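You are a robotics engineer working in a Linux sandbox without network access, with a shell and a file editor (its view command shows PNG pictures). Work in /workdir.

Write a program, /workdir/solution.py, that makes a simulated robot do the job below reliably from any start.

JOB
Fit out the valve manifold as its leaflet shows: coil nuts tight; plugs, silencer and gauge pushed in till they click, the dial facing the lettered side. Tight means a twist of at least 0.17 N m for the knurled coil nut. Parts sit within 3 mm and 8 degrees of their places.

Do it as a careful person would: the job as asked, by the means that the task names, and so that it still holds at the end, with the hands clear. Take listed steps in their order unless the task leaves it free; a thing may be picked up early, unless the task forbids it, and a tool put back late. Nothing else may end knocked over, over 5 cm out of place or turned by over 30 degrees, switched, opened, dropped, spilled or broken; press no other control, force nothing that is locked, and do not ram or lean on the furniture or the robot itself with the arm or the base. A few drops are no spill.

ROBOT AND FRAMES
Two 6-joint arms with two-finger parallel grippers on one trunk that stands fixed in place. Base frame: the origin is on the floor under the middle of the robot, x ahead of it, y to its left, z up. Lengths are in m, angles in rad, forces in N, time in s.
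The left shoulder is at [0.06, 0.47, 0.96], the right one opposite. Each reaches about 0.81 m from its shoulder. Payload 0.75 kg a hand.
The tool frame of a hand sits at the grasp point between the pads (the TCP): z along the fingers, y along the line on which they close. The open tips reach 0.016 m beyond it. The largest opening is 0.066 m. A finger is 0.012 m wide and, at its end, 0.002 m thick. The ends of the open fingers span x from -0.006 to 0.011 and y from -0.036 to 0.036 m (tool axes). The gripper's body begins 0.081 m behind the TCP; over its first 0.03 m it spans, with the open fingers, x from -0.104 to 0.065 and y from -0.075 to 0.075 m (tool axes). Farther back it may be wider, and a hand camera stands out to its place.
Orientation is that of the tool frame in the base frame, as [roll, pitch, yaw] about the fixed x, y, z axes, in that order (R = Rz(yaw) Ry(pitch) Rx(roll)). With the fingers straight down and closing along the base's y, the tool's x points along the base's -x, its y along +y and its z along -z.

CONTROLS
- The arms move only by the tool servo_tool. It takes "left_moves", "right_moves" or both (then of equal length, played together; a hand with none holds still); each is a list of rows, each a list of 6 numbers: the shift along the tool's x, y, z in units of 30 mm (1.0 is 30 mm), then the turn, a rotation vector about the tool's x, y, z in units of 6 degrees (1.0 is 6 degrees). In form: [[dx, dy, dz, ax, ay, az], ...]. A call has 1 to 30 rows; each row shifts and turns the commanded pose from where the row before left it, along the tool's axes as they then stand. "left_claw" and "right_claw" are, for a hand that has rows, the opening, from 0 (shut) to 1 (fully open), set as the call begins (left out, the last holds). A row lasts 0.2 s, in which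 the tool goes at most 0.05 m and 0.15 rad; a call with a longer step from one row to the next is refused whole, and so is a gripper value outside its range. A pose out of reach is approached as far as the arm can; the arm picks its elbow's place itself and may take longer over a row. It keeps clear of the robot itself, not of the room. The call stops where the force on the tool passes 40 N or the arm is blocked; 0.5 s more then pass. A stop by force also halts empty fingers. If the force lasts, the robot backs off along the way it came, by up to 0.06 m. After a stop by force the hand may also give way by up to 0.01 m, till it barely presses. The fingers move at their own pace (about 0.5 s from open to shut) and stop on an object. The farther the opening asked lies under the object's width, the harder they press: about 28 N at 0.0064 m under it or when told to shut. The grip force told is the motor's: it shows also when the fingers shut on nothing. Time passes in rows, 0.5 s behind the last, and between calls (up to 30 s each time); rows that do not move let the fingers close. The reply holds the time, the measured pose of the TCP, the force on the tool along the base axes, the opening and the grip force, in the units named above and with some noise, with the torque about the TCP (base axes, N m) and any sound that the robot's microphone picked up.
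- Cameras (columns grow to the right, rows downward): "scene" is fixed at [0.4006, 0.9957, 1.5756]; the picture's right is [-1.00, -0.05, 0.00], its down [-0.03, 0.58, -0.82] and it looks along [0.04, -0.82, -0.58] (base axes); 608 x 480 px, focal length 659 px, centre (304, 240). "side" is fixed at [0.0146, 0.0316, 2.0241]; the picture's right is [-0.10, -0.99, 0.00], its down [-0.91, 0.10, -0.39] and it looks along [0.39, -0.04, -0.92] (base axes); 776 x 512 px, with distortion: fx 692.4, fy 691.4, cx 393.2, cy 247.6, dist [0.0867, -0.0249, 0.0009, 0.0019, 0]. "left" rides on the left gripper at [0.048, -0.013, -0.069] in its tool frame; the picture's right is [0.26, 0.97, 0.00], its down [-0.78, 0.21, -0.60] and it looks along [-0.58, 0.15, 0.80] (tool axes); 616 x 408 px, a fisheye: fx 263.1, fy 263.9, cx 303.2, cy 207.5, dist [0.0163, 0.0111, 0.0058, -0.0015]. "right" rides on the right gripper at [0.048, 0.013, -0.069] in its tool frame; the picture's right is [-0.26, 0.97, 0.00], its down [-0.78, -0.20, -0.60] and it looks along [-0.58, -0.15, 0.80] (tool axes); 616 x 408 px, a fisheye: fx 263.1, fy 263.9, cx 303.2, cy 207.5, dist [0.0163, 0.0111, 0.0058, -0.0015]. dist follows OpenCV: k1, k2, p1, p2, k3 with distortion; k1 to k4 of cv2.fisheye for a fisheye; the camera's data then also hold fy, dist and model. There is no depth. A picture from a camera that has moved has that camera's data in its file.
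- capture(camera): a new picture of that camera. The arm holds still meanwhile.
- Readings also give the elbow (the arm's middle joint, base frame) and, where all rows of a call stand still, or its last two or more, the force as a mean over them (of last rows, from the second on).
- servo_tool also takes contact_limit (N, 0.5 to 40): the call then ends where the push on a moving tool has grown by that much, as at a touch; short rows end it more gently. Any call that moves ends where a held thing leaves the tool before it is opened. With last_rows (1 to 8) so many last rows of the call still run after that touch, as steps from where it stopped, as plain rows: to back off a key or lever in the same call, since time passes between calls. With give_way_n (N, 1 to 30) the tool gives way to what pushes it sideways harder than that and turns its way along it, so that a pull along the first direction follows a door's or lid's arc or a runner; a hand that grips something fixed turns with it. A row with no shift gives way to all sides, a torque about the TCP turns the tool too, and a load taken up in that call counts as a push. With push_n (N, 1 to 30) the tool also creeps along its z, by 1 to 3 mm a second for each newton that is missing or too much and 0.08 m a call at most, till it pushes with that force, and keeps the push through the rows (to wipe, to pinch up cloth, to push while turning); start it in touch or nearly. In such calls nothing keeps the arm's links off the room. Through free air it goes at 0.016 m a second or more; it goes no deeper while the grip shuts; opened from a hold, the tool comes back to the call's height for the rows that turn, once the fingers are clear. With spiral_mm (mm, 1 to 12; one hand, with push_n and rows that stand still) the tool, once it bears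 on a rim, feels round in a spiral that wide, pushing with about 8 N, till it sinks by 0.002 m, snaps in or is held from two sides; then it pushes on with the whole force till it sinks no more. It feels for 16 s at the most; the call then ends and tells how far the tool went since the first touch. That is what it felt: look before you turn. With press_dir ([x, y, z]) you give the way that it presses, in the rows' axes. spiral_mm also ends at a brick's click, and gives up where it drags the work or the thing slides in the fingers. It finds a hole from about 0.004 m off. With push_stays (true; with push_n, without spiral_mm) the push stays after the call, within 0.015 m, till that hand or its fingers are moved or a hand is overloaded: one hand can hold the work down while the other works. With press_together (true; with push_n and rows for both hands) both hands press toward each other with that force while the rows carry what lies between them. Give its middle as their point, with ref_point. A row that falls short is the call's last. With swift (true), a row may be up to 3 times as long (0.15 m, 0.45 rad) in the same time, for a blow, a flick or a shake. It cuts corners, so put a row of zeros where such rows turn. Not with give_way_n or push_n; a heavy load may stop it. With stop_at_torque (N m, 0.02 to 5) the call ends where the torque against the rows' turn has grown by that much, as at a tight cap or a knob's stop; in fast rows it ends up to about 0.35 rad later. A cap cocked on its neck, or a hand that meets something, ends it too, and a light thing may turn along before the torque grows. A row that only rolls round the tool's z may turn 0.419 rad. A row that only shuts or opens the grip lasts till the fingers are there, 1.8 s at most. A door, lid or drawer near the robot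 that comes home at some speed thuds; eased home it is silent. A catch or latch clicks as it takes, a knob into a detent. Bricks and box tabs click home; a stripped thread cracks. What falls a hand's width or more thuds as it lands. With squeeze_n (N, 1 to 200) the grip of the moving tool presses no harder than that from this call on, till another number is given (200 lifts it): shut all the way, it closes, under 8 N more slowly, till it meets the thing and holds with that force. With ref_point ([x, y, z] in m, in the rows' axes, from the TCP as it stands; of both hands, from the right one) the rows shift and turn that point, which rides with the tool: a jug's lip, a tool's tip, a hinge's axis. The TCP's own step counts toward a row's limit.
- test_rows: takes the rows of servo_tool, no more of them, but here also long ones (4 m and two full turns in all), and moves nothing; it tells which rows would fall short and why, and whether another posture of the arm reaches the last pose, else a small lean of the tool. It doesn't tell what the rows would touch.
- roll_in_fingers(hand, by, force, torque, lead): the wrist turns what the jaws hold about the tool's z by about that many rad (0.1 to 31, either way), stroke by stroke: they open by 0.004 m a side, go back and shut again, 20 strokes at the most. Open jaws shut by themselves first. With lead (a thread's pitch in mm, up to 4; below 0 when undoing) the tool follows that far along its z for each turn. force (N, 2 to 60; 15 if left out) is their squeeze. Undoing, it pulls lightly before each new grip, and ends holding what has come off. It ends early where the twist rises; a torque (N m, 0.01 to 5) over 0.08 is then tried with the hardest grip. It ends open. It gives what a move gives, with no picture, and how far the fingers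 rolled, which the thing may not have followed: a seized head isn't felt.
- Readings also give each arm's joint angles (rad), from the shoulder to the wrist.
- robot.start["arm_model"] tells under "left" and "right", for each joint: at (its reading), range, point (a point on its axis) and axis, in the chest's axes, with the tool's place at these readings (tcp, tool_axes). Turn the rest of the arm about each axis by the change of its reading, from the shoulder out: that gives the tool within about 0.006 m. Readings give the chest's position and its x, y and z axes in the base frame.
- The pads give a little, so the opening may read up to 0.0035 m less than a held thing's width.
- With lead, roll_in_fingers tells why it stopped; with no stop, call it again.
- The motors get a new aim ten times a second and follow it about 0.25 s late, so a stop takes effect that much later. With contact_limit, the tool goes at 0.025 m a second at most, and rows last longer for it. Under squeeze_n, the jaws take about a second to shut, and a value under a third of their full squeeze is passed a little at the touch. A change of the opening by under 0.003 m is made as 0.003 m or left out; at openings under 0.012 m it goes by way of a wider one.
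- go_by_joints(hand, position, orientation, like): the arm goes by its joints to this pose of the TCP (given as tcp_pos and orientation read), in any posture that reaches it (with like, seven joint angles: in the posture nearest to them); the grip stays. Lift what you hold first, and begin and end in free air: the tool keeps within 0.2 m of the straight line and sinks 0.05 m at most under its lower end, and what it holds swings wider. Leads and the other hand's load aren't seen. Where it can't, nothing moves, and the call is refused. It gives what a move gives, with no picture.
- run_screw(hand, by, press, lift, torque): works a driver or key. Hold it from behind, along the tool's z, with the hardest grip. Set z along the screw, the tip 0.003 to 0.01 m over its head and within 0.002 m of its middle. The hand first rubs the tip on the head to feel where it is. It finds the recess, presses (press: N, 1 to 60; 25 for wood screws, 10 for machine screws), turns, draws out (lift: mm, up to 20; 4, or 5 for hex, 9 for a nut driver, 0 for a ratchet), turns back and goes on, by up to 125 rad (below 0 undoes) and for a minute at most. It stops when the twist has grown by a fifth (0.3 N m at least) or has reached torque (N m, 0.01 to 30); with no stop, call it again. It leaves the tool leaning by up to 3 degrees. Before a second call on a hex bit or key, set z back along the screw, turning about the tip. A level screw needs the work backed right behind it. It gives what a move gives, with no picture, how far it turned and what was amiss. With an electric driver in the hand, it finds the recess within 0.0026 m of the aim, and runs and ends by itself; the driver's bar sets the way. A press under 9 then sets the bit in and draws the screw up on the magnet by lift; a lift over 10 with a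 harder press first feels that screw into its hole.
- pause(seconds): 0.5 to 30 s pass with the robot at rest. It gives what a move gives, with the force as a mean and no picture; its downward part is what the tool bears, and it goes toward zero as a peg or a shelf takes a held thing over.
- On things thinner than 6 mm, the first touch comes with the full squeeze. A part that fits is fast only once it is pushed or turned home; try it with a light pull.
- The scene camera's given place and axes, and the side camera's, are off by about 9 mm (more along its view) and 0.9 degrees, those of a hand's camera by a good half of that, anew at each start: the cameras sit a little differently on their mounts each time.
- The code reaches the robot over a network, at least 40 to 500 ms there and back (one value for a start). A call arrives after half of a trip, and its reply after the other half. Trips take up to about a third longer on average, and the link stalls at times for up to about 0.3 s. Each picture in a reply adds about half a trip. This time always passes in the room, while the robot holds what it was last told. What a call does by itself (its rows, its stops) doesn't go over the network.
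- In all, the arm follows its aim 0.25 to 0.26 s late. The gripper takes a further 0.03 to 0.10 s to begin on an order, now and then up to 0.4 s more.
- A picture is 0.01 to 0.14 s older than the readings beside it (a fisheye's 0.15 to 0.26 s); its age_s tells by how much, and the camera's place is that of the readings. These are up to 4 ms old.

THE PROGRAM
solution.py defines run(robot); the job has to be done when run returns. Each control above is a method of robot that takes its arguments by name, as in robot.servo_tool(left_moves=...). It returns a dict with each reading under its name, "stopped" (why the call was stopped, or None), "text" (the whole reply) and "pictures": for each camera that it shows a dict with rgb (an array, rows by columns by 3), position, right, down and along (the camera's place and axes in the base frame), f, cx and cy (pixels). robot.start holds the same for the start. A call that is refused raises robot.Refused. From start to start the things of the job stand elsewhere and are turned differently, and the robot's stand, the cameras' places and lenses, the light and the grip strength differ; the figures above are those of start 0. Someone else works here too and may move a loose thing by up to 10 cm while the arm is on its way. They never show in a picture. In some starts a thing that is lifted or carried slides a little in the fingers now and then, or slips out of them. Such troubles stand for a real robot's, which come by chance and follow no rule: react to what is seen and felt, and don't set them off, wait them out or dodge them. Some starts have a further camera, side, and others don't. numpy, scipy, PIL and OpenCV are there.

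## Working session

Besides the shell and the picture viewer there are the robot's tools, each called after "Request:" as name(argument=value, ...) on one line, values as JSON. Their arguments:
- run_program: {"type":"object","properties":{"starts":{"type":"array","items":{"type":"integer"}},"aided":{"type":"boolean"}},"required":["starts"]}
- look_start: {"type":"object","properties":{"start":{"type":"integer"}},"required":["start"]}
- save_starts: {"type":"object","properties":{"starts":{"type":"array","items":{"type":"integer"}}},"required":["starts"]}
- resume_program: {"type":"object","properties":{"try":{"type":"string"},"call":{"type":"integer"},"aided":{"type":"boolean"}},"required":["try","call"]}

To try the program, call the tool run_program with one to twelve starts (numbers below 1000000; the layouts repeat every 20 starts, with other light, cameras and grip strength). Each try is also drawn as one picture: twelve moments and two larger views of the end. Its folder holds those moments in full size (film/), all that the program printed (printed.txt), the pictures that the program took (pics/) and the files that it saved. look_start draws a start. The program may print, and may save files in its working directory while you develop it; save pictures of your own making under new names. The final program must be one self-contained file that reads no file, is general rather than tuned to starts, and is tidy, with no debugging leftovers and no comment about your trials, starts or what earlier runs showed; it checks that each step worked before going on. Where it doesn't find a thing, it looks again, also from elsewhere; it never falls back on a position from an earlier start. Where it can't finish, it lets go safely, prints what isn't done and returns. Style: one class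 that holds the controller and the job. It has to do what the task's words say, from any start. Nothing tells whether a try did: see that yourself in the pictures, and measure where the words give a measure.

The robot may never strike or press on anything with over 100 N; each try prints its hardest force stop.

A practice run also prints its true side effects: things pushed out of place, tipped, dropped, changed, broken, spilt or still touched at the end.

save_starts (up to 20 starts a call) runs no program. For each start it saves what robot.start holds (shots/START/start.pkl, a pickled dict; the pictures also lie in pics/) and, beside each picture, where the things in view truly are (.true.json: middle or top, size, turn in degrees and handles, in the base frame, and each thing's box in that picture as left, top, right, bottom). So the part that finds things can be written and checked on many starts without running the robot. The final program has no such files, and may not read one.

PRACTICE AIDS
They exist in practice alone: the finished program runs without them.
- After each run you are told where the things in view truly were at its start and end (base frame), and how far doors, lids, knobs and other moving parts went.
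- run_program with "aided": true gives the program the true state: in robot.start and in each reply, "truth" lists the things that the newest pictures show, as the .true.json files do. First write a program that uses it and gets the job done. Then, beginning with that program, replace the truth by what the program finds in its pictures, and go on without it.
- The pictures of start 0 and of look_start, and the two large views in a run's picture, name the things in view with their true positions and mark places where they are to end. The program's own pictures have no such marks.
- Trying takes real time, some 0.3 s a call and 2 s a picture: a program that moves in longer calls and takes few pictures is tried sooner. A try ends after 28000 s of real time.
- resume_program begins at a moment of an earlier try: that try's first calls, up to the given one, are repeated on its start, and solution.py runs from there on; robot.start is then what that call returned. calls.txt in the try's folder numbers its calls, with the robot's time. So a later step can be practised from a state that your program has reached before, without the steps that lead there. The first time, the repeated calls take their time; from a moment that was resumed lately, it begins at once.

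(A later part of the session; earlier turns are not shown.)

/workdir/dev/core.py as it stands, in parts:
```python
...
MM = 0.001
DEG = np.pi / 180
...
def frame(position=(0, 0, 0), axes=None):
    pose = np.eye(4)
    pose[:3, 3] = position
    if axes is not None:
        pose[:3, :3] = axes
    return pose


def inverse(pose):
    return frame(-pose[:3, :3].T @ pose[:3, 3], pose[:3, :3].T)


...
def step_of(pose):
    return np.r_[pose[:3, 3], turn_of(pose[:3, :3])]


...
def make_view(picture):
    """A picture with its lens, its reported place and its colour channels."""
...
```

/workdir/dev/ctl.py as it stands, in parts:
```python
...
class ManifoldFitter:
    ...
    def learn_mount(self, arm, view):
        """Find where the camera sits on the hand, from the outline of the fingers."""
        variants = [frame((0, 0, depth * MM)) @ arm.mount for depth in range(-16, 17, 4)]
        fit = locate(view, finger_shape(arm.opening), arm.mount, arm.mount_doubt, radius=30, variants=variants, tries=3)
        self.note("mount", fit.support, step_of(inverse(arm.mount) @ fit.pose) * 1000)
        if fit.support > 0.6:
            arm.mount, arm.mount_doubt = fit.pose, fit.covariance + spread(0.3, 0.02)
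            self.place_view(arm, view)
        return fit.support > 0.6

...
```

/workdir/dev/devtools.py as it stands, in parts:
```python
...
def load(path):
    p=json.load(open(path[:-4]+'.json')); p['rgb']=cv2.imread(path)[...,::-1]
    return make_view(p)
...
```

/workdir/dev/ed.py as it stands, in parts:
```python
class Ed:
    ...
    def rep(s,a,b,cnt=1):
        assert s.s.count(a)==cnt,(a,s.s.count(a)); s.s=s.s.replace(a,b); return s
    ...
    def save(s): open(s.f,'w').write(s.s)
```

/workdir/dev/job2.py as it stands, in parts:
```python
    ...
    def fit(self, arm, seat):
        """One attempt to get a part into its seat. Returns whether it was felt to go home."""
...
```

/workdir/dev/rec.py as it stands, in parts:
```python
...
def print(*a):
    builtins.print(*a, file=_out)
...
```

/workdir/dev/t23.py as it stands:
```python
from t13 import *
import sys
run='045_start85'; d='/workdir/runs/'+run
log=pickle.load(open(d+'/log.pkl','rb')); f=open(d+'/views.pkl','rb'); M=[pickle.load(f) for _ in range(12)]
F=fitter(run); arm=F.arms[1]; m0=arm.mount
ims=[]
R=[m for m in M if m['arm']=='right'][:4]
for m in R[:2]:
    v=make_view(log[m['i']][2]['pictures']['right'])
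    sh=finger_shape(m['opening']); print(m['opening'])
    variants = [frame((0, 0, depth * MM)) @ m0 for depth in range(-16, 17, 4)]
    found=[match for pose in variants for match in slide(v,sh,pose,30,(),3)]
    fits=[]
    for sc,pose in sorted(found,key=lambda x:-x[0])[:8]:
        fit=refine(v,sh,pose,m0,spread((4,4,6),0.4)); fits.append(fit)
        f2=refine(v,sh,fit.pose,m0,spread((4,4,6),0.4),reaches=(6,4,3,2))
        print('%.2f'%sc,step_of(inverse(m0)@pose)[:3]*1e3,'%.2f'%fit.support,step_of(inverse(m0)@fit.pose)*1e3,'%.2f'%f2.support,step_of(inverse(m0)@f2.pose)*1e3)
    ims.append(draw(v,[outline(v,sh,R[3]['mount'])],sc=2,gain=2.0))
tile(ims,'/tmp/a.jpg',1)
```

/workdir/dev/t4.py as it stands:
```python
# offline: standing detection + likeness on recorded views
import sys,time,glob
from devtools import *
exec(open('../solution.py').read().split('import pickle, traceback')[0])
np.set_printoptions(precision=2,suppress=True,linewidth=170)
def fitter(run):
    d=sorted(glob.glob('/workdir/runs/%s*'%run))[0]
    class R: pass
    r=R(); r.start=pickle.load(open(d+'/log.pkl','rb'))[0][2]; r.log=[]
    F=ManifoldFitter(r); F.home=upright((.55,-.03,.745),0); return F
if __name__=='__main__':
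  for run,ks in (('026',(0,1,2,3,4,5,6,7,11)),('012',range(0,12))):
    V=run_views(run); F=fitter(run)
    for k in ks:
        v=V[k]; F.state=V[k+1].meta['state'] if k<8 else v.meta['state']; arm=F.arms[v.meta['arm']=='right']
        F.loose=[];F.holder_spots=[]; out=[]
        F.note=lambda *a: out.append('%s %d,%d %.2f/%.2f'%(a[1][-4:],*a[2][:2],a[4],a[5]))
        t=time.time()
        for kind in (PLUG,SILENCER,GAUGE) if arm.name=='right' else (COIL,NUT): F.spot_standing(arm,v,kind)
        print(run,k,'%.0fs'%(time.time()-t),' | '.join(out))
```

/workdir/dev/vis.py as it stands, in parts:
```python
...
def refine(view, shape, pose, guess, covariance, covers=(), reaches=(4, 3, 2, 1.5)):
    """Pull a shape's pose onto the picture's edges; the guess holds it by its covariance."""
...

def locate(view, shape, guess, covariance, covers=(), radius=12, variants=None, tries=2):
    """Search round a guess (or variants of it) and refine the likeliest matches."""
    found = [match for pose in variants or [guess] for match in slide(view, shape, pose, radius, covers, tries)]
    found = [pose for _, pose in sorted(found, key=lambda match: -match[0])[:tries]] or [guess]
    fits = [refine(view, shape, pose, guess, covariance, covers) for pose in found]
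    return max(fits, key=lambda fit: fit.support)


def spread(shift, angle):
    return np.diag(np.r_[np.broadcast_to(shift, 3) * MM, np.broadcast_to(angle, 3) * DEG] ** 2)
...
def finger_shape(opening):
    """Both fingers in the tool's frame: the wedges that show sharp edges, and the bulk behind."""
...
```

```bash
cd /workdir/dev; sed -n 302,589p job2.py
```

```text
    # ------------------------------------------------------------ fitting a part

    def line_up(self, arm, turned):
        """Hold the part just over where it first meets the manifold. Returns its place in the room."""
        kind, over = arm.held.kind, 12 * MM
        above = max(kind.meets + 20 * MM, (STEM_TOP + 8) * MM + kind.meets * bool(kind.tube) - turned[2, 3])
        self.travel(arm, raised(self.manifold() @ turned, above) @ inverse(arm.held.pose))
        for within in np.array([1.5, 1.5, 1.5, 1.5, 2, 2.5, 3, 3]) * MM:
            view = self.look(arm)
            self.sight_held(arm, view)
            seen = self.see_manifold(arm, view)
            if seen is None:
                self.sight_manifold(arm)
            else:
                place = upright(apply(seen, turned[:3, 3]), heading(seen @ turned))
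                self.note('   line', self.held_from(arm, place) / MM)
            if seen is None or np.linalg.norm(self.held_from(arm, place)[:2]) > 20 * MM:
                self.travel(arm, raised(self.manifold() @ turned, above) @ inverse(arm.held.pose))
                continue
            if self.hold_at(arm, place, kind.meets + over, free=True) > kind.meets + over + 7 * MM:
                raise Trouble("something is in the %s's way" % kind.name)
            if over < 12 * MM and np.linalg.norm(self.held_from(arm, place)[:2]) < within:
                return place
            over = max(over - 4 * MM, 4 * MM)
        raise Trouble("the %s doesn't line up with its seat" % kind.name)

    def press(self, arm, force, **options):
        """Press the held part straight down, and take the pressure off again."""
        moves, up = arm.name + "_moves", self.pose(arm)[2, :3]
        reply = self.order("servo_tool", push_n=force, press_dir=(-up).tolist(), **{moves: [[0.0] * 6] * 10}, **options)
        if not reply["stopped"]:  # a stop at a touch brings the command back to where the hand is
            self.order("servo_tool", contact_limit=1, **{moves: [np.r_[-up / 30, 0, 0, 0].tolist()] * 6})
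        for _ in range(3):
            if arm.force[2] > 7:
                lift = min(arm.force[2] - 3, 35) * MM  # the arm gives about a millimetre for each newton
                self.order("servo_tool", **{moves: [np.r_[up * lift / (90 * MM), 0, 0, 0].tolist()] * 3})

    def roll(self, arm, angle, pace=0.4, **options):
        """Turn the last joint alone, to this reading. Returns whether a twist ended the turn."""
        count = int(abs(arm.aim[5] - angle) / pace) + 1
        rows = [[0, 0, 0, 0, 0, (arm.aim[5] - angle) / count / (6 * DEG)]] * count
        arm.aim = np.r_[arm.aim[:5], angle]
        return "torque" in (self.order("servo_tool", **{arm.name + "_moves": rows}, **options)["stopped"] or "")

    def slip_on(self, arm, place):
        """Let a coil down over its stem and between the two ribs. Returns whether it got there."""
        if not arm.held.engaged and self.hold_at(arm, place, 22 * MM) > 29 * MM:
            self.press(arm, 8, spiral_mm=4)
        arm.held.engaged = self.held_from(arm, place)[2] < 29 * MM
        return arm.held.engaged and any(self.hold_at(arm, place @ upright((0, 0, 0), swing * DEG), -6 * MM) < 2.2 * MM
                                        for swing in (0, 4, -4))

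    def centre_on(self, arm, point):
        """Bring the open hand, pointing down, to a point."""
        for _ in range(3):
            if np.any(np.abs(self.pose(arm)[:3, 3] - point) > np.array([3.5, 3.5, 2.2]) * MM):
                self.go(arm, untwisted(frame(point, DOWN), self.pose(arm)), stride=0.004, rest=1)

    def screw_on(self, arm, place):
        """Start a nut on its thread and turn it, stroke by stroke. Returns whether it ended tight."""
        if self.hold_at(arm, place, 2 * MM) > NUT.meets + 5 * MM:
            raise Trouble("something is in the coil nut's way")
        if arm.joints[5] < 1 - STROKE:
            self.roll(arm, 1.5 - STROKE)
        stopped = self.roll(arm, max(arm.joints[5] - np.pi, -STROKE), stop_at_torque=0.15)
        arm.held.engaged = self.holds_fast(arm, place)
        if arm.held.engaged and self.held_from(arm, place)[2] > NUT.meets:  # it may only have jammed on the stem
            arm.held.engaged = self.holds_fast(arm, place, 7 * MM)
        if not arm.held.engaged:
            return False
        self.relax(arm)
        width, arm.held = arm.held.width, None
        middle = place[:3, 3] + (NUT.waist + TIP - 2.5 * MM) * UP
        for _ in range(16):
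            self.grip(arm, width + 14 * MM)
            if stopped:  # a nut that comes tight throws the hand aside
                self.centre_on(arm, middle)
            self.roll(arm, STROKE)
            self.centre_on(arm, middle)
            self.relax(arm, **{arm.name + "_claw": 0.0})
            if arm.opening < width - 4 * MM:
                raise Trouble("the coil nut isn't on its thread")
            if stopped and self.roll(arm, STROKE - 0.7, pace=0.05, stop_at_torque=TIGHT):
                return True
            stopped = self.roll(arm, -STROKE, stop_at_torque=0.15)
        return False

    def in_port(self, arm, place):
        """Whether the held part's tube end is in its port, to judge by where the hand is."""
        miss = self.held_from(arm, place)
        return miss[2] < 6.5 * MM and np.linalg.norm(miss[:2]) < 4.5 * MM

    def push_in(self, arm, place, home):
        """Feel a tube end into its port and, if it is held as it should be, push it until it clicks."""
        held, (first, *further) = arm.held, arm.held.kind.pushes
        if not held.engaged:
            if self.hold_at(arm, place, held.kind.meets - 4 * MM) < held.kind.meets - 2 * MM:
                self.hold_at(arm, place, 3 * MM)
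            if not self.in_port(arm, place):
                if np.linalg.norm(self.held_from(arm, place)[:2]) > 2.5 * MM:
                    return False
                self.press(arm, first if home else 5, spiral_mm=3.5)
            held.engaged = held.clicked or self.in_port(arm, place)
        if held.clicked or not (home and held.engaged):
            return home and held.engaged
        for force in further:
            if not held.clicked and self.held_from(arm, place)[2] > -4 * MM:
                self.press(arm, force)
                self.note('   felt', self.held_from(arm, place) / MM)
        held.engaged = held.clicked or self.holds_fast(arm, place)
        return held.engaged

    def plan_step(self, arm, ease, part, seat, places, spare=14 * MM):
        """The best way to move a part straight to its seat, or else to one of the places; None if there is none."""
        kind, ways = part.kind, list(grasps(part.kind, part.pose))
        ends = [(self.manifold() @ seat.pose @ upright((0, 0, 0), yaw), 0 if kind.round or not yaw else 50)
                for yaw in YAWS[:None if kind.round or kind.tube and not part.seat else 1]]
        # After a mishap, the camera has to see by a coil's label that it is the right way up.
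        safe = [way for way in ways
                if not (kind is COIL and part.disturbed) or (way.grasp @ inverse(arm.mount))[0, 3] < -35 * MM]
        plan = best_move(ease, safe, ends, spare, (8 if kind is NUT else 52) * DEG)
        if plan:
            return Record(direct=True, **vars(plan))
        plan = best_move(ease, ways, places, spare)
        return plan and Record(direct=False, **vars(plan))

    def way_stations(self, arm, ease, part, seat):
        """The free places from which the part can be got to its seat, each with the cost of that."""
        places, obstacles = [], self.obstacles(part)
        for rest in part.kind.rests:
            onward = [place for place in places if tilt(place[0]) < tilt(rest) - 10 * DEG]
            if part.kind.tube or tilt(rest) < tilt(part.pose) + 45 * DEG:
                for pose in self.free_places(arm, part.kind, rest, obstacles):
                    plan = self.plan_step(arm, ease, loose_part(part.kind, pose, disturbed=True), seat, onward)
                    if plan:
                        places.append((pose, plan.cost + 40))
        return places

    def plan_fit(self, arm, part, seat):
        """How to move the part: to its seat, or else to a place from which that is easier; None if there's no way."""
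        kind, ease = part.kind, self.costing(arm, part)
        plan = self.plan_step(arm, ease, part, seat, [])
        places = [] if plan or part.seat else self.way_stations(arm, ease, part, seat)
        for spare in (14 * MM, 6 * MM):
            plan = plan or self.plan_step(arm, ease, part, seat, places, spare)
        if not plan and not part.seat:
            places = [(pose, 0) for pose in self.free_places(arm, kind, part.pose, self.obstacles(part))]
            ways = rough_grasps(kind, part.pose, np.random.default_rng(self.taken[kind.name]))
            plan = best_move(self.costing(arm, part, least_gap=-1.5 * MM), ways, places, 8 * MM)
            plan = plan and Record(direct=False, **vars(plan))
        if not plan:
            self.lose(part)
        return plan

    def fit(self, arm, seat):
        """One attempt to get a part into its seat. Returns whether it was felt to go home."""
        kind = seat.kind
        part = next((part for part in self.loose if part.seat is seat), None) or self.find_part(arm, kind)
        plan = part and self.plan_fit(arm, part, seat)
        if not plan:
            seat.setups.pop(0)
            raise Trouble("the %s hand %s" % (arm.name, "can't take it where it lies" if part else "sees none"))
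        self.note('plan', plan.direct, 'ROUGH' * plan.rough, plan.cost, step_of(plan.grasp), plan.pose[:3, 3], round(tilt(plan.pose) / DEG), '->', plan.end[:3, 3], round(tilt(plan.end) / DEG))
        turned = inverse(self.manifold()) @ plan.end
        # A gauge can't be turned once it has clicked: after a mishap, it is first looked at in its port.
        facing = kind.round or abs(heading(turned)) < DEG and not part.disturbed
        home = facing and tilt(plan.grasp) > 150 * DEG
        self.take(arm, part, plan)
        if not plan.direct:
            self.rise(arm)
            self.put_down(arm, plan.end)
            seat.setups = setups(arm.index)
            return False
        for _ in range(4):
            if arm.held.engaged:
                place = self.manifold() @ turned
                place[:2, 3] += self.held_from(arm, place)[:2]
                if not kind.round:
                    self.hold_at(arm, place, self.held_from(arm, place)[2] + 1 * MM)
            else:
                self.rise(arm)
                seat.approached = True
                place = self.line_up(arm, turned)
            held = arm.held
            done = (self.push_in(arm, place, home) if kind.tube else
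                    self.screw_on(arm, place) if kind is NUT else self.slip_on(arm, place))
            if held.engaged:
                seat.clicked = held.clicked
                self.release(arm)
                return done
        raise Trouble("the %s doesn't go on" % kind.name)

    def check(self, arm, seat, done):
        """Look at a seat: its part is fitted, or is to be taken hold of again, or isn't there."""
        self.loose = [part for part in self.loose if part.seat is not seat]
        found = self.sight_seat(arm, seat)
        if found is None:
            seat.approached = seat.clicked = False
            self.lost_at = apply(self.manifold(), seat.pose[:3, 3]) if self.lost_at is None else self.lost_at
        elif done and found[2, 3] < 2.3 * MM and (seat.kind.round or abs(heading(found)) < 6 * DEG):
            seat.filled = True
        else:
            self.loose.append(loose_part(seat.kind, self.manifold() @ seat.pose @ found, seat=seat))

    def fill(self, seat):
        """One round of work on a seat. Returns whether that is at an end: its part is fitted, or can't be had."""
        if not seat.setups:
            return True
        hand, site = seat.setups[0]
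        arm, station = self.arms[hand], upright(STATIONS[site] + (self.state[14],), 0)
        if np.linalg.norm((station - self.manifold())[:2, 3]) > 25 * MM:
            self.bring(station)
        self.park(self.arms[1 - hand])
        unchecked = seat.approached and not any(part.seat is seat for part in self.loose)
        done = not unchecked and self.fit(arm, seat)
        if seat.approached:
            self.check(arm, seat, done)
        return seat.filled

    # ------------------------------------------------------------ the job

    def first_sights(self):
        """Pictures that may show the manifold: those of the start, then new ones with the hands elsewhere."""
        fixed = [name for name in ("scene", "side") if name in self.robot.start["pictures"]]
        yield from (make_view(self.robot.start["pictures"][name]) for name in fixed)
        for arm in self.arms:
            self.park(arm)
        for (x, y), arm in product(((0.42, 0.04), (0.36, -0.06), (0.42, 0.2), (0.48, 0.1)), self.arms):
            spot = [x, y * np.sign(arm.points[0, 1]), self.state[14] + PARKED]
            self.travel(arm, frame(spot, hand_axes(0, 20 * DEG)), OPEN)
            yield self.look(arm)
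            self.park(arm)
            yield from (make_view(self.robot.capture(camera=name)["pictures"][name]) for name in fixed)

    def find_work(self):
        """Get a first sight of the manifold."""
        for view in self.first_sights():
            fit = find_manifold(view, view.pose, self.body)
            if fit is not None:
                pose = view.pose @ fit.pose
                self.state[12:] = np.r_[pose[:3, 3], heading(pose)]
                return
        raise Trouble("the manifold is not to be seen")

    def bring(self, station):
        """Slide the manifold to where an arm can work on it from above: first along the mat's edge if it
        lies farther back."""
        corner = upright((station[0, 3], *self.state[13:15]), 0)
        self.slide_manifold(*[corner] * bool(self.state[12] > station[0, 3] + 40 * MM), station)
        self.checkpoint('LR'[int(station[1, 3] < 0)])

    def fit_out(self):
        self.persist("finding the manifold", self.find_work)
        self.stand_clear()
        for arm in self.arms:
            self.persist("surveying", self.survey, arm)
        self.home = self.manifold()
        self.checkpoint('a')
        self.fit_all()

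    def fit_all(self):
        for seat in self.seats:
            if seat.filled: continue  # DEBUG
            self.persist("fitting the " + seat.name, self.fill, seat, tries=20)
            if not seat.filled:
                raise Trouble("no %s is to be had" % seat.kind.name)
            self.checkpoint(seat.name.replace(' ', ''))

    def put_back(self):
        if self.home is not None and not self.lies_at(self.home, NEAR_HOME):
            self.slide_manifold(self.home, pushing=True)

    def stand_clear(self):
        for arm in self.arms:
            self.park(arm)

    def work(self):
        """Do the job, put the manifold back, and say what is left undone."""
        for step in (self.fit_out, lambda: self.persist("putting the manifold back", self.put_back),
                     lambda: self.persist("clearing the hands", self.stand_clear)):
            try:
                step()
            except Trouble as trouble:
                print("Given up: %s" % trouble)
        for seat in self.seats:
            if not seat.filled:
                print("Not done: %s" % seat.name)
```

```bash
cd /workdir/dev; python3 t23.py; cat t13.py | head -50; for d in ../runs/04[0-5]_start*; do echo $d $(grep -h "mount" $d/dbg.txt | awk '{print $3}' | tr '\n' ' '); done 2>/dev/null | tail -50; grep -m3 mount ../runs/045_start85/dbg.txt
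```

```text
0.066
0.99 [ 4.83 -4.68 -2.75] 0.71 [ 4.76 -5.73 -0.62 -1.36  7.5   6.28] 0.98 [ 5.87 -6.2  -3.97  0.56  9.11  1.63]
0.86 [  7.31  -2.34 -10.43] 0.84 [  7.49  -2.95 -10.06   2.59   9.16  18.14] 0.85 [  7.49  -2.93 -10.01   2.51   9.31  18.36]
0.82 [ 6.26 -2.86 -6.24] 0.57 [ 6.35 -2.39 -7.02 -3.13  3.53 20.03] 0.85 [  7.49  -2.93 -10.01   2.51   9.31  18.36]
0.75 [ 3.9  -4.62  1.59] 0.73 [ 4.34 -5.57  0.65 -1.86  6.77  7.96] 0.98 [ 5.87 -6.2  -3.97  0.56  9.11  1.63]
0.68 [ 2.42 -3.99  5.67] 0.70 [ 2.59 -4.83  5.77 -4.38  2.38 14.46] 0.72 [ 2.66 -4.85  5.62 -3.15  3.64 14.96]
0.66 [ 1.26 -3.85  9.79] 0.63 [ 1.43 -4.38  9.05 -5.41  0.86 17.63] 0.72 [ 2.14 -4.63  7.11 -4.76  2.06 16.38]
0.59 [  8.83  -2.73 -14.65] 0.84 [  7.49  -2.95 -10.06   2.61   9.16  18.15] 0.85 [  7.49  -2.93 -10.01   2.51   9.31  18.36]
0.58 [-2.25 -2.9  17.38] 0.47 [ 0.19 -4.57  9.91 -1.13  5.33 -5.06] 0.55 [ 1.25 -4.78  7.65 -1.8   5.89 -0.47]
0.066
0.94 [ 4.83 -4.68 -2.75] 0.73 [ 4.67 -5.69 -0.32 -1.24  6.78  6.68] 0.98 [ 5.88 -6.21 -3.98  0.23  8.67  1.26]
0.81 [  7.31  -2.34 -10.43] 0.84 [  7.49  -2.97 -10.01   2.32   8.43  18.02] 0.84 [ 7.49 -2.96 -9.98  2.36  8.79 18.17]
0.79 [ 6.17 -4.01 -6.64] 0.84 [  7.49  -2.97 -10.01   2.33   8.43  18.02] 0.84 [ 7.49 -2.96 -9.98  2.36  8.79 18.17]
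0.72 [ 3.9  -4.62  1.59] 0.73 [ 4.06 -5.43  1.5  -1.58  6.08  9.28] 0.98 [ 5.88 -6.21 -3.98  0.23  8.67  1.26]
0.67 [ 2.42 -3.99  5.67] 0.73 [ 3.99 -5.4   1.74 -1.25  6.69  9.94] 0.73 [ 4.78 -5.74 -0.64 -1.22  6.8   6.19]
0.60 [-1.18 -3.24 13.21] 0.50 [-0.05 -4.38 10.99 -1.51  5.64 -0.62] 0.69 [ 3.44 -5.18  3.36 -3.36  4.2  11.67]
0.59 [ 1.26 -3.85  9.79] 0.73 [ 3.79 -5.31  2.31 -1.86  5.53 10.53] 0.73 [ 3.98 -5.39  1.77 -1.22  6.79 10.09]
0.58 [-2.25 -2.9  17.38] 0.49 [-0.8  -4.16 12.89 -1.74  5.2  -0.96] 0.48 [ 0.19 -4.46 10.36 -1.9   5.67 -0.98]
from t4 import *
import base64
def restore(run,ck):
    F0=fitter(run); return ManifoldFitter.restore(F0.robot, base64.b64encode(open(sorted(glob.glob('/workdir/runs/%s*'%run))[0]+'/ck_%s.pkl'%ck,'rb').read()))
if __name__=='__main__':
  for run,ck,kind,p,r in (('038_start58','silencerinportR',GAUGE,[604.27,-198.99,775.32],[49.97,79.06,-50.38]),('038_start62','pluginportA',PLUG,[393.16,-104.92,788.74],[24.65,88.87,-23.91])):
    F=restore(run,ck); arm=F.arms[1]
    F.loose=[q for q in F.loose if q.kind is not kind]
    part=Record(kind=kind,pose=frame(np.array(p)*MM,turn(np.array(r)*DEG)),seat=None,disturbed=True)
    print(part.pose, lowest(kind.shape,part.pose), F.state[12:], np.array(F.holder_spots))
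    obst=F.solids(part)+moved(F.body,F.manifold())
    for w in F.grasps(part,0):
        tool=w.pose@w.grasp; hand=moved(hand_shape(w.width+.006),tool)
        if F.joints_for(arm,tool) is not None: print(w.rank,round(180-tilt(tool)/DEG),tool[:3,2],'gap %.1f'%(1e3*clearance(hand,obst)),'%.1f'%F.ease(arm,tool,w.width+.006,obst))
../runs/040_start1 [-4.2 [-0. [-0.01 [-0.01 [-0.14 [ [ [ servo servo servo servo servo servo
../runs/040_start16 [ [-0. [-0.01 [ [-4.32 [-0.01 [ [-0.01 servo servo servo servo servo servo servo
../runs/040_start2 [-3.19 [-0.02 [-0.01 [ [ [ [ [-0. servo servo servo servo servo servo
../runs/040_start23 [-0.79 [-0. [-0. [ [-6.04 [-0.01 [-0.02 [ servo servo servo servo servo servo servo
../runs/040_start27 [ [ [ [-0. [ [-0. [-0.01 [ servo servo servo servo servo servo
../runs/040_start31 [ [-0. [-0.01 [ [ [-0. [ [ servo servo servo servo servo servo servo
../runs/040_start4 [-3.24 [ [ [ [-1.07 [-0.02 [-0. [ servo servo servo servo servo servo
../runs/040_start40 [-2.12 [-0. [ [ [-8.04 [-0.04 [-0.01 [ servo servo servo servo servo servo
../runs/040_start58 [ [-0.01 [-0.01 [ [ [ [ [ servo servo servo servo servo servo
../runs/040_start6 [-2.49 [ [ [ [11. [ [ [ servo servo servo servo servo servo
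../runs/040_start62 [ [-0.02 [-0.01 [ [-0.74 [-0. [ [0. servo servo servo servo servo servo
../runs/040_start9 [-3.45 [-0.04 [-0.01 [ [ [ [ [-0.01 servo servo servo servo servo servo
../runs/041_start67 [ [ [-0.02 [ [-0.73 [-0.02 [-0. [ servo servo servo servo servo servo
../runs/041_start68 [ [ [-0. [-0. [-3.02 [-0.01 [-0. [-0. servo servo servo servo servo servo
../runs/041_start69 [ [ [-0. [ [ [-0.02 [ [ servo servo servo servo servo servo
../runs/041_start70 [ [ [-0.01 [ [-3.08 [-0.03 [-0.01 [ servo servo servo servo servo servo
../runs/041_start71 [ [-0. [-0.01 [ [ [-0.01 [-0.01 [ servo servo servo servo servo servo
../runs/041_start72 [ [0.02 [-0.01 [ [ [ [ [-0. servo servo servo servo servo servo
../runs/041_start73 [ [ [ [ [ [ [ [ servo servo servo servo servo servo
../runs/041_start74 [ [ [ [ [ [ [ [ servo servo servo servo servo servo
../runs/041_start75 [ [-0.01 [-0. [-0.01 [ [ [ [-0.01 servo servo servo servo servo servo
../runs/041_start76 [-1.84 [ [ [ [-5.2 [-0.03 [ [-0.01 servo servo servo servo servo servo
../runs/041_start77 [ [ [-0.01 [ [ [-0.01 [-0.01 [ servo servo servo servo servo servo
../runs/041_start78 [-4.16 [-0. [-0. [-0. [ [0.02 [ [-0.01 servo servo servo servo servo servo
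../runs/042_start76
../runs/043_start76
../runs/044_start76
../runs/045_start79 [ [ [ [-0.01 [ [-0.02 [-0. [-0. servo servo servo servo servo servo servo
../runs/045_start80 [ [-0. [-0.01 [ [ [-0.02 [ [ servo servo servo servo servo servo
../runs/045_start81 [-10.43 [0. [ [ [ [ [-0.01 [ servo servo servo servo servo servo
../runs/045_start82 [-3.57 [0. [-0.01 [ [ [ [ [ servo servo servo servo servo servo servo servo
../runs/045_start83 [ [ [-0. [-0. [2.08 [ [ [ servo servo servo servo servo servo
../runs/045_start84 [ [ [-0.01 [ [-0.11 [ [ [ servo servo servo servo servo servo
../runs/045_start85 [ [-0. [ [ [ [0. [-0.01 [ servo servo servo servo servo servo
../runs/045_start86 [-0.62 [-0.01 [-0.01 [ [-3.17 [-0.02 [-0.01 [ servo servo servo servo servo servo
../runs/045_start87 [ [ [-0. [ [ [-0. [-0. [ servo servo servo servo servo servo
../runs/045_start88 [-2.88 [-0.03 [-0. [-0. [ [ [ [ servo servo servo servo servo servo
../runs/045_start89 [-2.81 [0.02 [ [-0.01 [ [ [ [-0.01 servo servo servo servo servo servo
../runs/045_start90 [-1.04 [-0. [-0. [ [ [-0. [ [ servo servo servo servo servo servo
mount 1.0 [ 0.22 -3.25  2.64  4.69  1.93 -1.18]
mount 0.96 [-0.   -0.01  0.03  0.41  0.2   0.2 ]
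mount 0.97 [ 0.   -0.   -0.03  0.22  0.07  0.12]
```

```bash
cd /workdir/dev; cp ctl.py ctl_c12.py; cp job2.py job2_c12.py; cp vis.py vis_c12.py
python3 - <<'E'
from ed import Ed
Ed('vis.py').rep('''def locate(view, shape, guess, covariance, covers=(), radius=12, variants=None, tries=2):''','''def locate(view, shape, guess, covariance, covers=(), radius=12, variants=None, tries=2, **options):''').rep('''    fits = [refine(view, shape, pose, guess, covariance, covers) for pose in found]
    return max(fits, key=lambda fit: fit.support)


def spread''','''    fits = [refine(view, shape, pose, guess, covariance, covers, **options) for pose in found]
    return max(fits, key=lambda fit: fit.support)


def spread''').save()
Ed('ctl.py').rep('''        fit = locate(view, finger_shape(arm.opening), arm.mount, arm.mount_doubt, radius=30, variants=variants, tries=3)
''','''        fit = locate(view, finger_shape(arm.opening), arm.mount, arm.mount_doubt, radius=30, variants=variants,
                     tries=5, reaches=(4, 3, 2, 6, 4, 3, 2, 1.5))
''').save()
E
cat t4.py | head -40; cat mk.sh
cat > t24.py <<'E'
from t13 import *
import sys,time
for d in sorted(glob.glob('/workdir/runs/04[015]_start*')):
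    run=d.split('/')[-1]
    log=pickle.load(open(d+'/log.pkl','rb')); f=open(d+'/views.pkl','rb'); M=[pickle.load(f) for _ in range(12)]
    F=fitter(run); out=run
    for arm in F.arms:
        m=[m for m in M if m['arm']==arm.name][0]; m0=arm.mount
        v=make_view(log[m['i']][2]['pictures'][arm.name]); sh=finger_shape(m['opening'])
        variants = [frame((0, 0, depth * MM)) @ m0 for depth in range(-16, 17, 4)]
        a=locate(v,sh,m0,arm.mount_doubt,radius=30,variants=variants,tries=3)
        t=time.time()
        b=locate(v,sh,m0,arm.mount_doubt,radius=30,variants=variants,tries=5,reaches=(4,3,2,6,4,3,2,1.5))
        s=step_of(inverse(a.pose)@b.pose)
        out+='  | %.2f %.2f d %.1fmm %.2fdeg t%.1f'%(a.support,b.support,np.linalg.norm(s[:3])*1e3,np.linalg.norm(s[3:])/DEG,time.time()-t)
    print(out,flush=True); del log
E
sh mk.sh job1.py job2.py xt.py; timeout 550 python3 t24.py
```

```text
# offline: standing detection + likeness on recorded views
import sys,time,glob
from devtools import *
exec(open('../solution.py').read().split('import pickle, traceback')[0])
np.set_printoptions(precision=2,suppress=True,linewidth=170)
def fitter(run):
    d=sorted(glob.glob('/workdir/runs/%s*'%run))[0]
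    class R: pass
    r=R(); r.start=pickle.load(open(d+'/log.pkl','rb'))[0][2]; r.log=[]
    F=ManifoldFitter(r); F.home=upright((.55,-.03,.745),0); return F
if __name__=='__main__':
  for run,ks in (('026',(0,1,2,3,4,5,6,7,11)),('012',range(0,12))):
    V=run_views(run); F=fitter(run)
    for k in ks:
        v=V[k]; F.state=V[k+1].meta['state'] if k<8 else v.meta['state']; arm=F.arms[v.meta['arm']=='right']
        F.loose=[];F.holder_spots=[]; out=[]
        F.note=lambda *a: out.append('%s %d,%d %.2f/%.2f'%(a[1][-4:],*a[2][:2],a[4],a[5]))
        t=time.time()
        for kind in (PLUG,SILENCER,GAUGE) if arm.name=='right' else (COIL,NUT): F.spot_standing(arm,v,kind)
        print(run,k,'%.0fs'%(time.time()-t),' | '.join(out))
cd /workdir/dev; cat geo.py vis.py det.py kin.py > core.py
if [ -n "$1" ]; then cat core.py ctl.py dbg.py "$@" rec.py > ../solution.py; fi
040_start1  | 0.97 0.97 d 0.0mm 0.00deg t0.5  | 0.96 0.95 d 0.0mm 0.00deg t0.5
040_start16  | 0.97 0.97 d 0.0mm 0.00deg t0.5  | 1.00 1.00 d 0.0mm 0.00deg t0.5
040_start2  | 0.97 0.97 d 0.0mm 0.00deg t0.5  | 0.97 0.97 d 0.0mm 0.00deg t0.4
040_start23  | 0.96 0.96 d 0.0mm 0.00deg t0.4  | 0.97 0.97 d 0.0mm 0.00deg t0.4
040_start27  | 0.96 0.96 d 0.0mm 0.00deg t0.4  | 0.93 0.93 d 0.0mm 0.00deg t0.6
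040_start31  | 0.99 0.99 d 0.0mm 0.00deg t0.4  | 0.95 0.95 d 0.0mm 0.00deg t0.3
040_start4  | 0.98 0.98 d 0.0mm 0.00deg t0.4  | 0.97 0.97 d 0.0mm 0.00deg t0.4
040_start40  | 0.98 0.98 d 0.0mm 0.00deg t0.5  | 0.98 0.98 d 0.0mm 0.00deg t0.5
040_start58  | 0.99 0.99 d 0.0mm 0.00deg t0.3  | 0.93 0.93 d 0.0mm 0.00deg t0.4
040_start6  | 0.98 0.98 d 0.0mm 0.00deg t0.4  | 0.74 0.95 d 3.8mm 0.30deg t0.3
040_start62  | 1.00 1.00 d 0.0mm 0.00deg t0.4  | 0.95 0.95 d 0.0mm 0.00deg t0.5
040_start9  | 0.98 0.98 d 0.0mm 0.00deg t0.4  | 0.93 0.93 d 0.0mm 0.00deg t0.6
041_start67  | 0.92 0.92 d 0.0mm 0.00deg t0.5  | 0.96 0.96 d 0.0mm 0.00deg t0.5
041_start68  | 0.95 0.95 d 0.0mm 0.00deg t0.5  | 0.95 0.95 d 0.0mm 0.00deg t0.5
041_start69  | 1.00 1.00 d 0.0mm 0.00deg t0.5  | 0.91 0.91 d 0.0mm 0.00deg t0.5
041_start70  | 0.99 0.99 d 0.0mm 0.00deg t0.5  | 0.97 0.97 d 0.0mm 0.00deg t0.5
041_start71  | 0.99 0.99 d 0.0mm 0.00deg t0.5  | 0.91 0.91 d 0.0mm 0.00deg t0.4
041_start72  | 0.98 0.98 d 0.0mm 0.00deg t0.4  | 0.98 0.98 d 0.0mm 0.00deg t0.4
041_start73  | 0.93 0.93 d 0.0mm 0.00deg t0.4  | 0.97 0.97 d 0.0mm 0.00deg t0.4
041_start74  | 0.95 0.95 d 0.0mm 0.00deg t0.4  | 0.93 0.93 d 0.0mm 0.00deg t0.4
041_start75  | 0.98 0.98 d 0.0mm 0.00deg t0.5  | 0.90 0.90 d 0.0mm 0.00deg t0.5
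041_start76  | 0.98 0.98 d 0.0mm 0.00deg t0.3  | 0.97 0.97 d 0.0mm 0.00deg t0.4
041_start77  | 0.95 0.95 d 0.0mm 0.00deg t0.4  | 0.97 0.97 d 0.0mm 0.00deg t0.4
041_start78  | 0.97 0.97 d 0.0mm 0.00deg t0.4  | 0.94 0.94 d 0.0mm 0.00deg t0.5
045_start79  | 0.90 0.90 d 0.0mm 0.00deg t0.5  | 0.99 0.99 d 0.0mm 0.00deg t0.6
045_start80  | 0.99 0.99 d 0.0mm 0.00deg t0.5  | 0.93 0.93 d 0.0mm 0.00deg t0.5
045_start81  | 0.93 0.93 d 0.0mm 0.00deg t0.6  | 0.97 0.97 d 0.0mm 0.00deg t0.6
045_start82  | 0.98 0.98 d 0.0mm 0.00deg t0.4  | 0.97 0.97 d 0.0mm 0.00deg t0.4
045_start83  | 0.97 0.97 d 0.0mm 0.00deg t0.3  | 0.93 0.93 d 0.0mm 0.00deg t0.4
045_start84  | 0.95 0.95 d 0.0mm 0.00deg t0.4  | 0.98 0.98 d 0.0mm 0.00deg t0.4
045_start85  | 1.00 1.00 d 0.0mm 0.00deg t0.3  | 0.84 0.98 d 7.1mm 0.95deg t0.4
045_start86  | 0.97 0.97 d 0.0mm 0.00deg t0.5  | 0.93 0.93 d 0.0mm 0.00deg t0.5
045_start87  | 0.93 0.93 d 0.0mm 0.00deg t0.5  | 0.94 0.94 d 0.0mm 0.00deg t0.5
045_start88  | 0.99 0.99 d 0.0mm 0.00deg t0.5  | 0.99 0.99 d 0.0mm 0.00deg t0.5
045_start89  | 0.95 0.95 d 0.0mm 0.00deg t0.5  | 0.92 0.92 d 0.0mm 0.00deg t0.5
045_start90  | 0.95 0.95 d 0.0mm 0.00deg t0.5  | 0.94 0.94 d 0.0mm 0.00deg t0.5
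```

```bash
cd /workdir/dev; grep -n -i "stop" ../runs/045_start85/dbg.txt | cut -c1-260 | head -30; cat v.sh
```

```text
292: #125[253] l servo 8 stop_at_torque=0.15 p [424.4  42.2 852.6] F [-3  0 11] w 22.1 g 33 Tz 0.08 
379: #174[395] l servo 8 stop_at_torque=0.15 p [421.3  43.9 848.4] F [ 1 -6 12] w 22.1 g 33 Tz 0.08 
423: #190[421] l servo 8 stop_at_torque=0.15 p [425.2  49.8 847. ] F [-1 -2  9] w 22.1 g 33 Tz 0.03 
430: #196[433] l servo 15 stop_at_torque=0.15 p [424.9  49.4 845.5] F [-2  2  0] w 22.1 g 33 Tz 0.03 
434: #200[443] l servo 15 stop_at_torque=0.15 p [424.7  49.9 844.7] F [-4  4  0] w 22.1 g 33 Tz 0.07 
440: #206[455] l servo 15 stop_at_torque=0.15 p [424.9  49.5 845.7] F [ 6 -6  1] w 23.8 g 33 Tz 0.05 
444: #210[464] l servo 15 stop_at_torque=0.15 p [425.6  49.3 846. ] F [-8 11 -3] w 22.8 g 32 Tz 0.01 
449: #215[475] l servo 15 stop_at_torque=0.15 p [426.   48.8 844.4] F [ 5 -5 -1] w 22.1 g 33 Tz -0.01 
453: #219[484] l servo 15 stop_at_torque=0.15 p [425.1  49.6 843.7] F [ 4 -5  1] w 23.8 g 33 Tz 0.07 
457: #223[491] l servo 15 stop_at_torque=0.15 p [421.4  44.8 845.4] F [-2 -2  1] w 21.8 g 33 Tz -0.25 stopped in row 5 (left hand): the torque grew by the amount asked; the commanded pose is n
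461: #227[496] l servo 14 stop_at_torque=0.21 p [424.4  50.8 844.7] F [-1  1  0] w 22.1 g 33 Tz -0.24 stopped in row 4 (left hand): the torque grew by the amount asked; the commanded pose is n
547: #274[654] l servo 8 stop_at_torque=0.15 p [427.7 105.4 848.8] F [-2  1 10] w 22.1 g 33 Tz 0.06 
558: #283[670] l servo 15 stop_at_torque=0.15 p [427.4 104.8 843.2] F [ 1 -2 -9] w 22.1 g 33 Tz 0.04 
562: #287[680] l servo 15 stop_at_torque=0.15 p [425.2 106.1 843.4] F [ 2 -3 -2] w 23.8 g 33 Tz 0.06 
566: #291[689] l servo 15 stop_at_torque=0.15 p [425.4 106.2 842.6] F [ 2 -2 -2] w 22.4 g 34 Tz 0.00 
570: #295[699] l servo 15 stop_at_torque=0.15 p [425.5 106.2 843. ] F [-4  4 -4] w 22.1 g 32 Tz -0.03 
574: #299[709] l servo 15 stop_at_torque=0.15 p [424.  107.4 842.4] F [ 0 -1 -1] w 23.4 g 33 Tz 0.01 
579: #304[720] l servo 15 stop_at_torque=0.15 p [426.6 105.9 845.5] F [-2  2 -2] w 23.1 g 33 Tz 0.01 
583: #308[727] l servo 15 stop_at_torque=0.15 p [421.5 100.5 846.6] F [-3 -1 -1] w 22.1 g 33 Tz -0.27 stopped in row 5 (left hand): the torque grew by the amount asked; the commanded pose is n
587: #312[732] l servo 14 stop_at_torque=0.21 p [425.2 106.  846.1] F [2 0 0] w 22.1 g 33 Tz -0.17 stopped in row 5 (left hand): the torque grew by the amount asked; the commanded pose is n
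623: #329[763] l servo 8 stop_at_torque=0.15 p [427.3 162.4 850.1] F [-2  0  9] w 22.1 g 33 Tz 0.03 
633: #338[779] l servo 15 stop_at_torque=0.15 p [427.5 161.8 844.1] F [ 1 -2 -2] w 23.4 g 34 Tz 0.07 
637: #342[788] l servo 15 stop_at_torque=0.15 p [426.1 162.2 844.4] F [ 2 -3 -2] w 23.1 g 33 Tz 0.08 
641: #346[797] l servo 15 stop_at_torque=0.15 p [425.2 162.7 844.6] F [ 2 -1 -4] w 22.1 g 33 Tz 0.07 
645: #350[807] l servo 15 stop_at_torque=0.15 p [425.1 163.1 844.4] F [-5  5 -5] w 23.8 g 33 Tz -0.01 
649: #354[816] l servo 15 stop_at_torque=0.15 p [424.5 163.5 843.8] F [ 7 -6  0] w 23.4 g 33 Tz 0.04 
654: #359[827] l servo 15 stop_at_torque=0.15 p [425.3 162.8 844.8] F [ 6 -3  0] w 22.1 g 34 Tz 0.08 
658: #363[834] l servo 15 stop_at_torque=0.15 p [421.1 156.8 845.8] F [-3 -4  1] w 22.1 g 33 Tz -0.33 stopped in row 5 (left hand): the torque grew by the amount asked; the commanded pose is n
662: #367[842] l servo 15 stop_at_torque=0.21 p [425.9 162.1 846.1] F [ 3 -3  2] w 22.1 g 33 Tz -0.10 stopped in row 9 (left hand): the torque grew by the amount asked; the commanded pose is n
801: #423[949] r servo 10 push_n=25.00 spiral_mm=3.50 p [394.6 -40.3 820.3] F [-1 -2  0] w 14.5 g 33 Tz -0.01 stopped in row 10 (right hand): it sank and bears again, or is held from two sides; the co the right tool went since the first touch: [-0.0018, 0.0011
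# v.sh RUN_startS A B
sed -n $2,$3p /workdir/runs/$1/dbg.txt | grep -v "^absorb\|manifold sup" | cut -c1-${4:-170}
```

```bash
cd /workdir/dev; grep -n -i "force on\|passed\|40 N" ../runs/045_start85/dbg.txt | cut -c1-200 | head -30; n=$(grep -n -i "force on\|passed\|40 N" ../runs/045_start85/dbg.txt | sed -n 4p | cut -d: -f1); sh v.sh 045_start85 $((n-25)) $((n+25)) 200
```

```text
837: #440[994] r servo 6 contact_limit=1.00 p [398.1 -84.7 830.4] F [-2 -2  0] w 14.5 g 33 Tz -0.04 stopped in row 2 (right hand): the force on the tool changed by as much as was asked; the 
871: #453[1026] r servo 6 contact_limit=1.00 p [397.2 -84.9 827.7] F [-1 -1 -1] w 14.5 g 33 Tz 0.04 stopped in row 2 (right hand): the force on the tool changed by as much as was asked; the 
949: #482[1078] r servo 6 contact_limit=1.00 p [403.4 -76.8 819.8] F [0 1 0] w 14.5 g 33 Tz 0.01 stopped in row 2 (right hand): the force on the tool changed by as much as was asked; the 
952: #484[1082] r servo 6 contact_limit=1.00 p [408.7 -70.3 812.5] F [1 0 2] w 14.5 g 33 Tz -0.07 stopped in row 1 (right hand): the force on the tool changed by as much as was asked; the 
1010: #510[1154] r servo 4  p [ 429.5 -319.5  767.2] F [0 0 8] w 27.7 g 0 Tz -0.09 stopped in row 4 (right hand): the force on the tool passed its limit at 42 N (the reading
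1011:fitting the plug in port B: the right arm was stopped: stopped in row 4 (right hand): the force on the tool passed its limit at 42 N (the readings are from after the stop); the commanded pose is 
1022: #518[1174] r servo 4  p [ 427.8 -319.5  767.2] F [2 1 6] w 27.4 g 0 Tz -0.07 stopped in row 3 (right hand): the force on the tool passed its limit at 40 N (the reading
1023:fitting the plug in port B: the right arm was stopped: stopped in row 3 (right hand): the force on the tool passed its limit at 40 N (the readings are from after the stop); the commanded pose is 
1034: #526[1193] r servo 4  p [ 429.3 -320.2  767.2] F [2 1 5] w 28.4 g 0 Tz -0.03 stopped in row 3 (right hand): the force on the tool passed its limit at 40 N (the reading
1035:fitting the plug in port B: the right arm was stopped: stopped in row 3 (right hand): the force on the tool passed its limit at 40 N (the readings are from after the stop); the commanded pose is 
1044: #533[1211] r servo 4  p [ 428.8 -319.2  767.2] F [2 1 3] w 28.4 g 0 Tz -0.05 stopped in row 4 (right hand): the force on the tool passed its limit at 40 N (the reading
1045:fitting the plug in port B: the right arm was stopped: stopped in row 4 (right hand): the force on the tool passed its limit at 40 N (the readings are from after the stop); the commanded pose is 
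1056: #541[1234] r servo 4  p [ 429.6 -318.6  767.3] F [2 1 5] w 28.4 g 0 Tz 0.00 stopped in row 4 (right hand): the force on the tool passed its limit at 40 N (the reading
1057:fitting the plug in port B: the right arm was stopped: stopped in row 4 (right hand): the force on the tool passed its limit at 40 N (the readings are from after the stop); the commanded pose is 
1068: #549[1255] r servo 4  p [ 430.6 -318.1  767. ] F [1 0 6] w 28.1 g 0 Tz -0.02 stopped in row 4 (right hand): the force on the tool passed its limit at 43 N (the reading
1069:fitting the plug in port B: the right arm was stopped: stopped in row 4 (right hand): the force on the tool passed its limit at 43 N (the readings are from after the stop); the commanded pose is 
1080: #557[1275] r servo 4  p [ 429.7 -319.8  767.2] F [0 0 5] w 28.4 g 0 Tz -0.07 stopped in row 4 (right hand): the force on the tool passed its limit at 40 N (the reading
1081:fitting the plug in port B: the right arm was stopped: stopped in row 4 (right hand): the force on the tool passed its limit at 40 N (the readings are from after the stop); the commanded pose is 
1090: #564[1294] r servo 4  p [ 429.1 -319.8  767. ] F [2 2 5] w 28.1 g 0 Tz -0.06 stopped in row 4 (right hand): the force on the tool passed its limit at 40 N (the reading
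1091:fitting the plug in port B: the right arm was stopped: stopped in row 4 (right hand): the force on the tool passed its limit at 40 N (the readings are from after the stop); the commanded pose is 
1102: #572[1318] r servo 4  p [ 429.8 -318.6  767.2] F [-1  0  4] w 28.1 g 1 Tz -0.04 stopped in row 4 (right hand): the force on the tool passed its limit at 51 N (the reading
1103:fitting the plug in port B: the right arm was stopped: stopped in row 4 (right hand): the force on the tool passed its limit at 51 N (the readings are from after the stop); the commanded pose is 
1114: #580[1340] r servo 4  p [ 428.9 -319.5  767.2] F [0 0 5] w 28.1 g 0 Tz -0.03 stopped in row 3 (right hand): the force on the tool passed its limit at 55 N (the reading
1115:fitting the plug in port B: the right arm was stopped: stopped in row 3 (right hand): the force on the tool passed its limit at 55 N (the readings are from after the stop); the commanded pose is 
1126: #588[1360] r servo 4  p [ 426.6 -318.4  767.1] F [2 1 7] w 28.1 g 0 Tz 0.01 stopped in row 3 (right hand): the force on the tool passed its limit at 40 N (the reading
1127:fitting the plug in port B: the right arm was stopped: stopped in row 3 (right hand): the force on the tool passed its limit at 40 N (the readings are from after the stop); the commanded pose is 
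1138: #596[1381] r servo 4  p [ 430.3 -319.7  767.1] F [2 1 3] w 28.1 g 0 Tz 0.00 stopped in row 4 (right hand): the force on the tool passed its limit at 40 N (the reading
1139:fitting the plug in port B: the right arm was stopped: stopped in row 4 (right hand): the force on the tool passed its limit at 40 N (the readings are from after the stop); the commanded pose is 
1150: #604[1403] r servo 4  p [ 429.7 -318.3  767.1] F [1 1 5] w 28.1 g 0 Tz 0.02 stopped in row 4 (right hand): the force on the tool passed its limit at 45 N (the reading
1151:fitting the plug in port B: the right arm was stopped: stopped in row 4 (right hand): the force on the tool passed its limit at 45 N (the readings are from after the stop); the commanded pose is 
   line [-2.36 -2.54 21.03]
 #474[1068] r servo 2  p [401.6 -84.4 841.8] F [ -8 -10   2] w 14.5 g 33 Tz 0.02 
   at [ 3.33  1.78 22.18]
fit148 held plug sup 0.08 0.66 56 [399.52 -87.11 815.43] [-0.3   0.19 47.06]
   held change [-3.72 -0.16 -3.33  0.02  0.99  0.  ]
   line [ 3.29  1.55 21.7 ]
 #476[1071] r servo 3  p [400.5 -84.  836. ] F [0 0 4] w 14.5 g 33 Tz 0.01 
   at [ 1.91  1.99 15.93]
fit150 held plug sup 0.25 0.63 69 [397.09 -87.29 809.84] [ 0.32 -0.21 46.42]
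   held change [-4.87  0.13 -3.14  0.03  0.08 -0.  ]
   line [ 1.88  2.22 15.98]
 #478[1072] r servo 2  p [399.6 -86.4 834. ] F [ 9 10 -3] w 14.5 g 33 Tz 0.04 
   at [ 1.02 -0.43 13.97]
 #479[1074] r servo 3  p [396.  -86.7 826.9] F [ 0 -1  3] w 14.5 g 33 Tz 0.01 
   at [-2.69 -0.81  6.89]
 #480[1075] r servo 3  p [396.7 -84.  822.9] F [-6 -5  3] w 14.5 g 33 Tz -0.01 
   at [-1.96  2.23  2.83]
 #481[1078] r servo 10 push_n=28.00 p [403.4 -77.1 819.7] F [-5 -4 28] w 14.5 g 33 Tz -0.03 
 #482[1078] r servo 6 contact_limit=1.00 p [403.4 -76.8 819.8] F [0 1 0] w 14.5 g 33 Tz 0.01 stopped in row 2 (right hand): the force on the tool changed by as much as was asked; the 
   felt [ 5.51 10.33 -0.23]
 #483[1081] r servo 10 push_n=30.00 p [409.3 -70.2 812.5] F [-13 -13  36] w 14.5 g 33 Tz -0.13 
 #484[1082] r servo 6 contact_limit=1.00 p [408.7 -70.3 812.5] F [1 0 2] w 14.5 g 33 Tz -0.07 stopped in row 1 (right hand): the force on the tool changed by as much as was asked; the 
   felt [11.47 17.65 -7.43]
 #485[1084] r servo 7  p [399.9 -85.5 824.5] F [ 2  2 -6] w 14.5 g 33 Tz -0.02 
   at [1.5  0.64 4.44]
fitting the plug in port B: the plug doesn't go on
 #486[1086] r servo 5  p [399.6 -86.6 871.9] F [ 1  1 -6] w 14.5 g 33 Tz 0.01 
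 #487[1091] r servo 16  p [ 429.  -313.6  805.8] F [2 2 4] w 14.5 g 32 Tz -0.02 
fit152 held plug sup 0.22 0.74 63 [ 433.01 -312.62  780.62] [ 0.43 -2.59 16.2 ]
   held change [ 3.61 -0.11 -2.19  0.07 -1.42  0.  ]
 #489[1095] r servo 9  p [ 424.5 -315.9  777.1] F [2 0 5] w 14.5 g 33 Tz 0.02 
   at [-1.76 -0.65 -1.74]
 #490[1096] r servo 2 claw=0.46 p [ 424.3 -315.9  776.9] F [1 0 0] w 30.4 g 0 Tz -0.01 
 #491[1098] r servo 5  p [ 421.4 -317.   814.9] F [ 2  0 -8] w 30.4 g 0 Tz -0.06 
fit154 seated plug sup 0.0  0 [398.49 -85.62 808.03] [12.    0.21  1.99]
SEATED plug in port B [ 0.  0. 11. 12. -0. -0.]
   reverse False
 #493[1103] r servo 15 claw=1.00 p [369.9 -88.7 877.9] F [-1 -2  3] w 65.3 g 0 Tz -0.05 
fit156 seated plug sup 0.0 0.0 107 [397.95 -84.84 802.3 ] [17.75 11.61  3.35]
SEATED plug in port B [-1.58  3.27  5.29 17.96 11.89  0.88]
   reverse False
 #495[1108] r servo 14 claw=1.00 p [ 379.4 -107.5  876.9] F [0 1 4] w 65.3 g 0 Tz 0.02 
```

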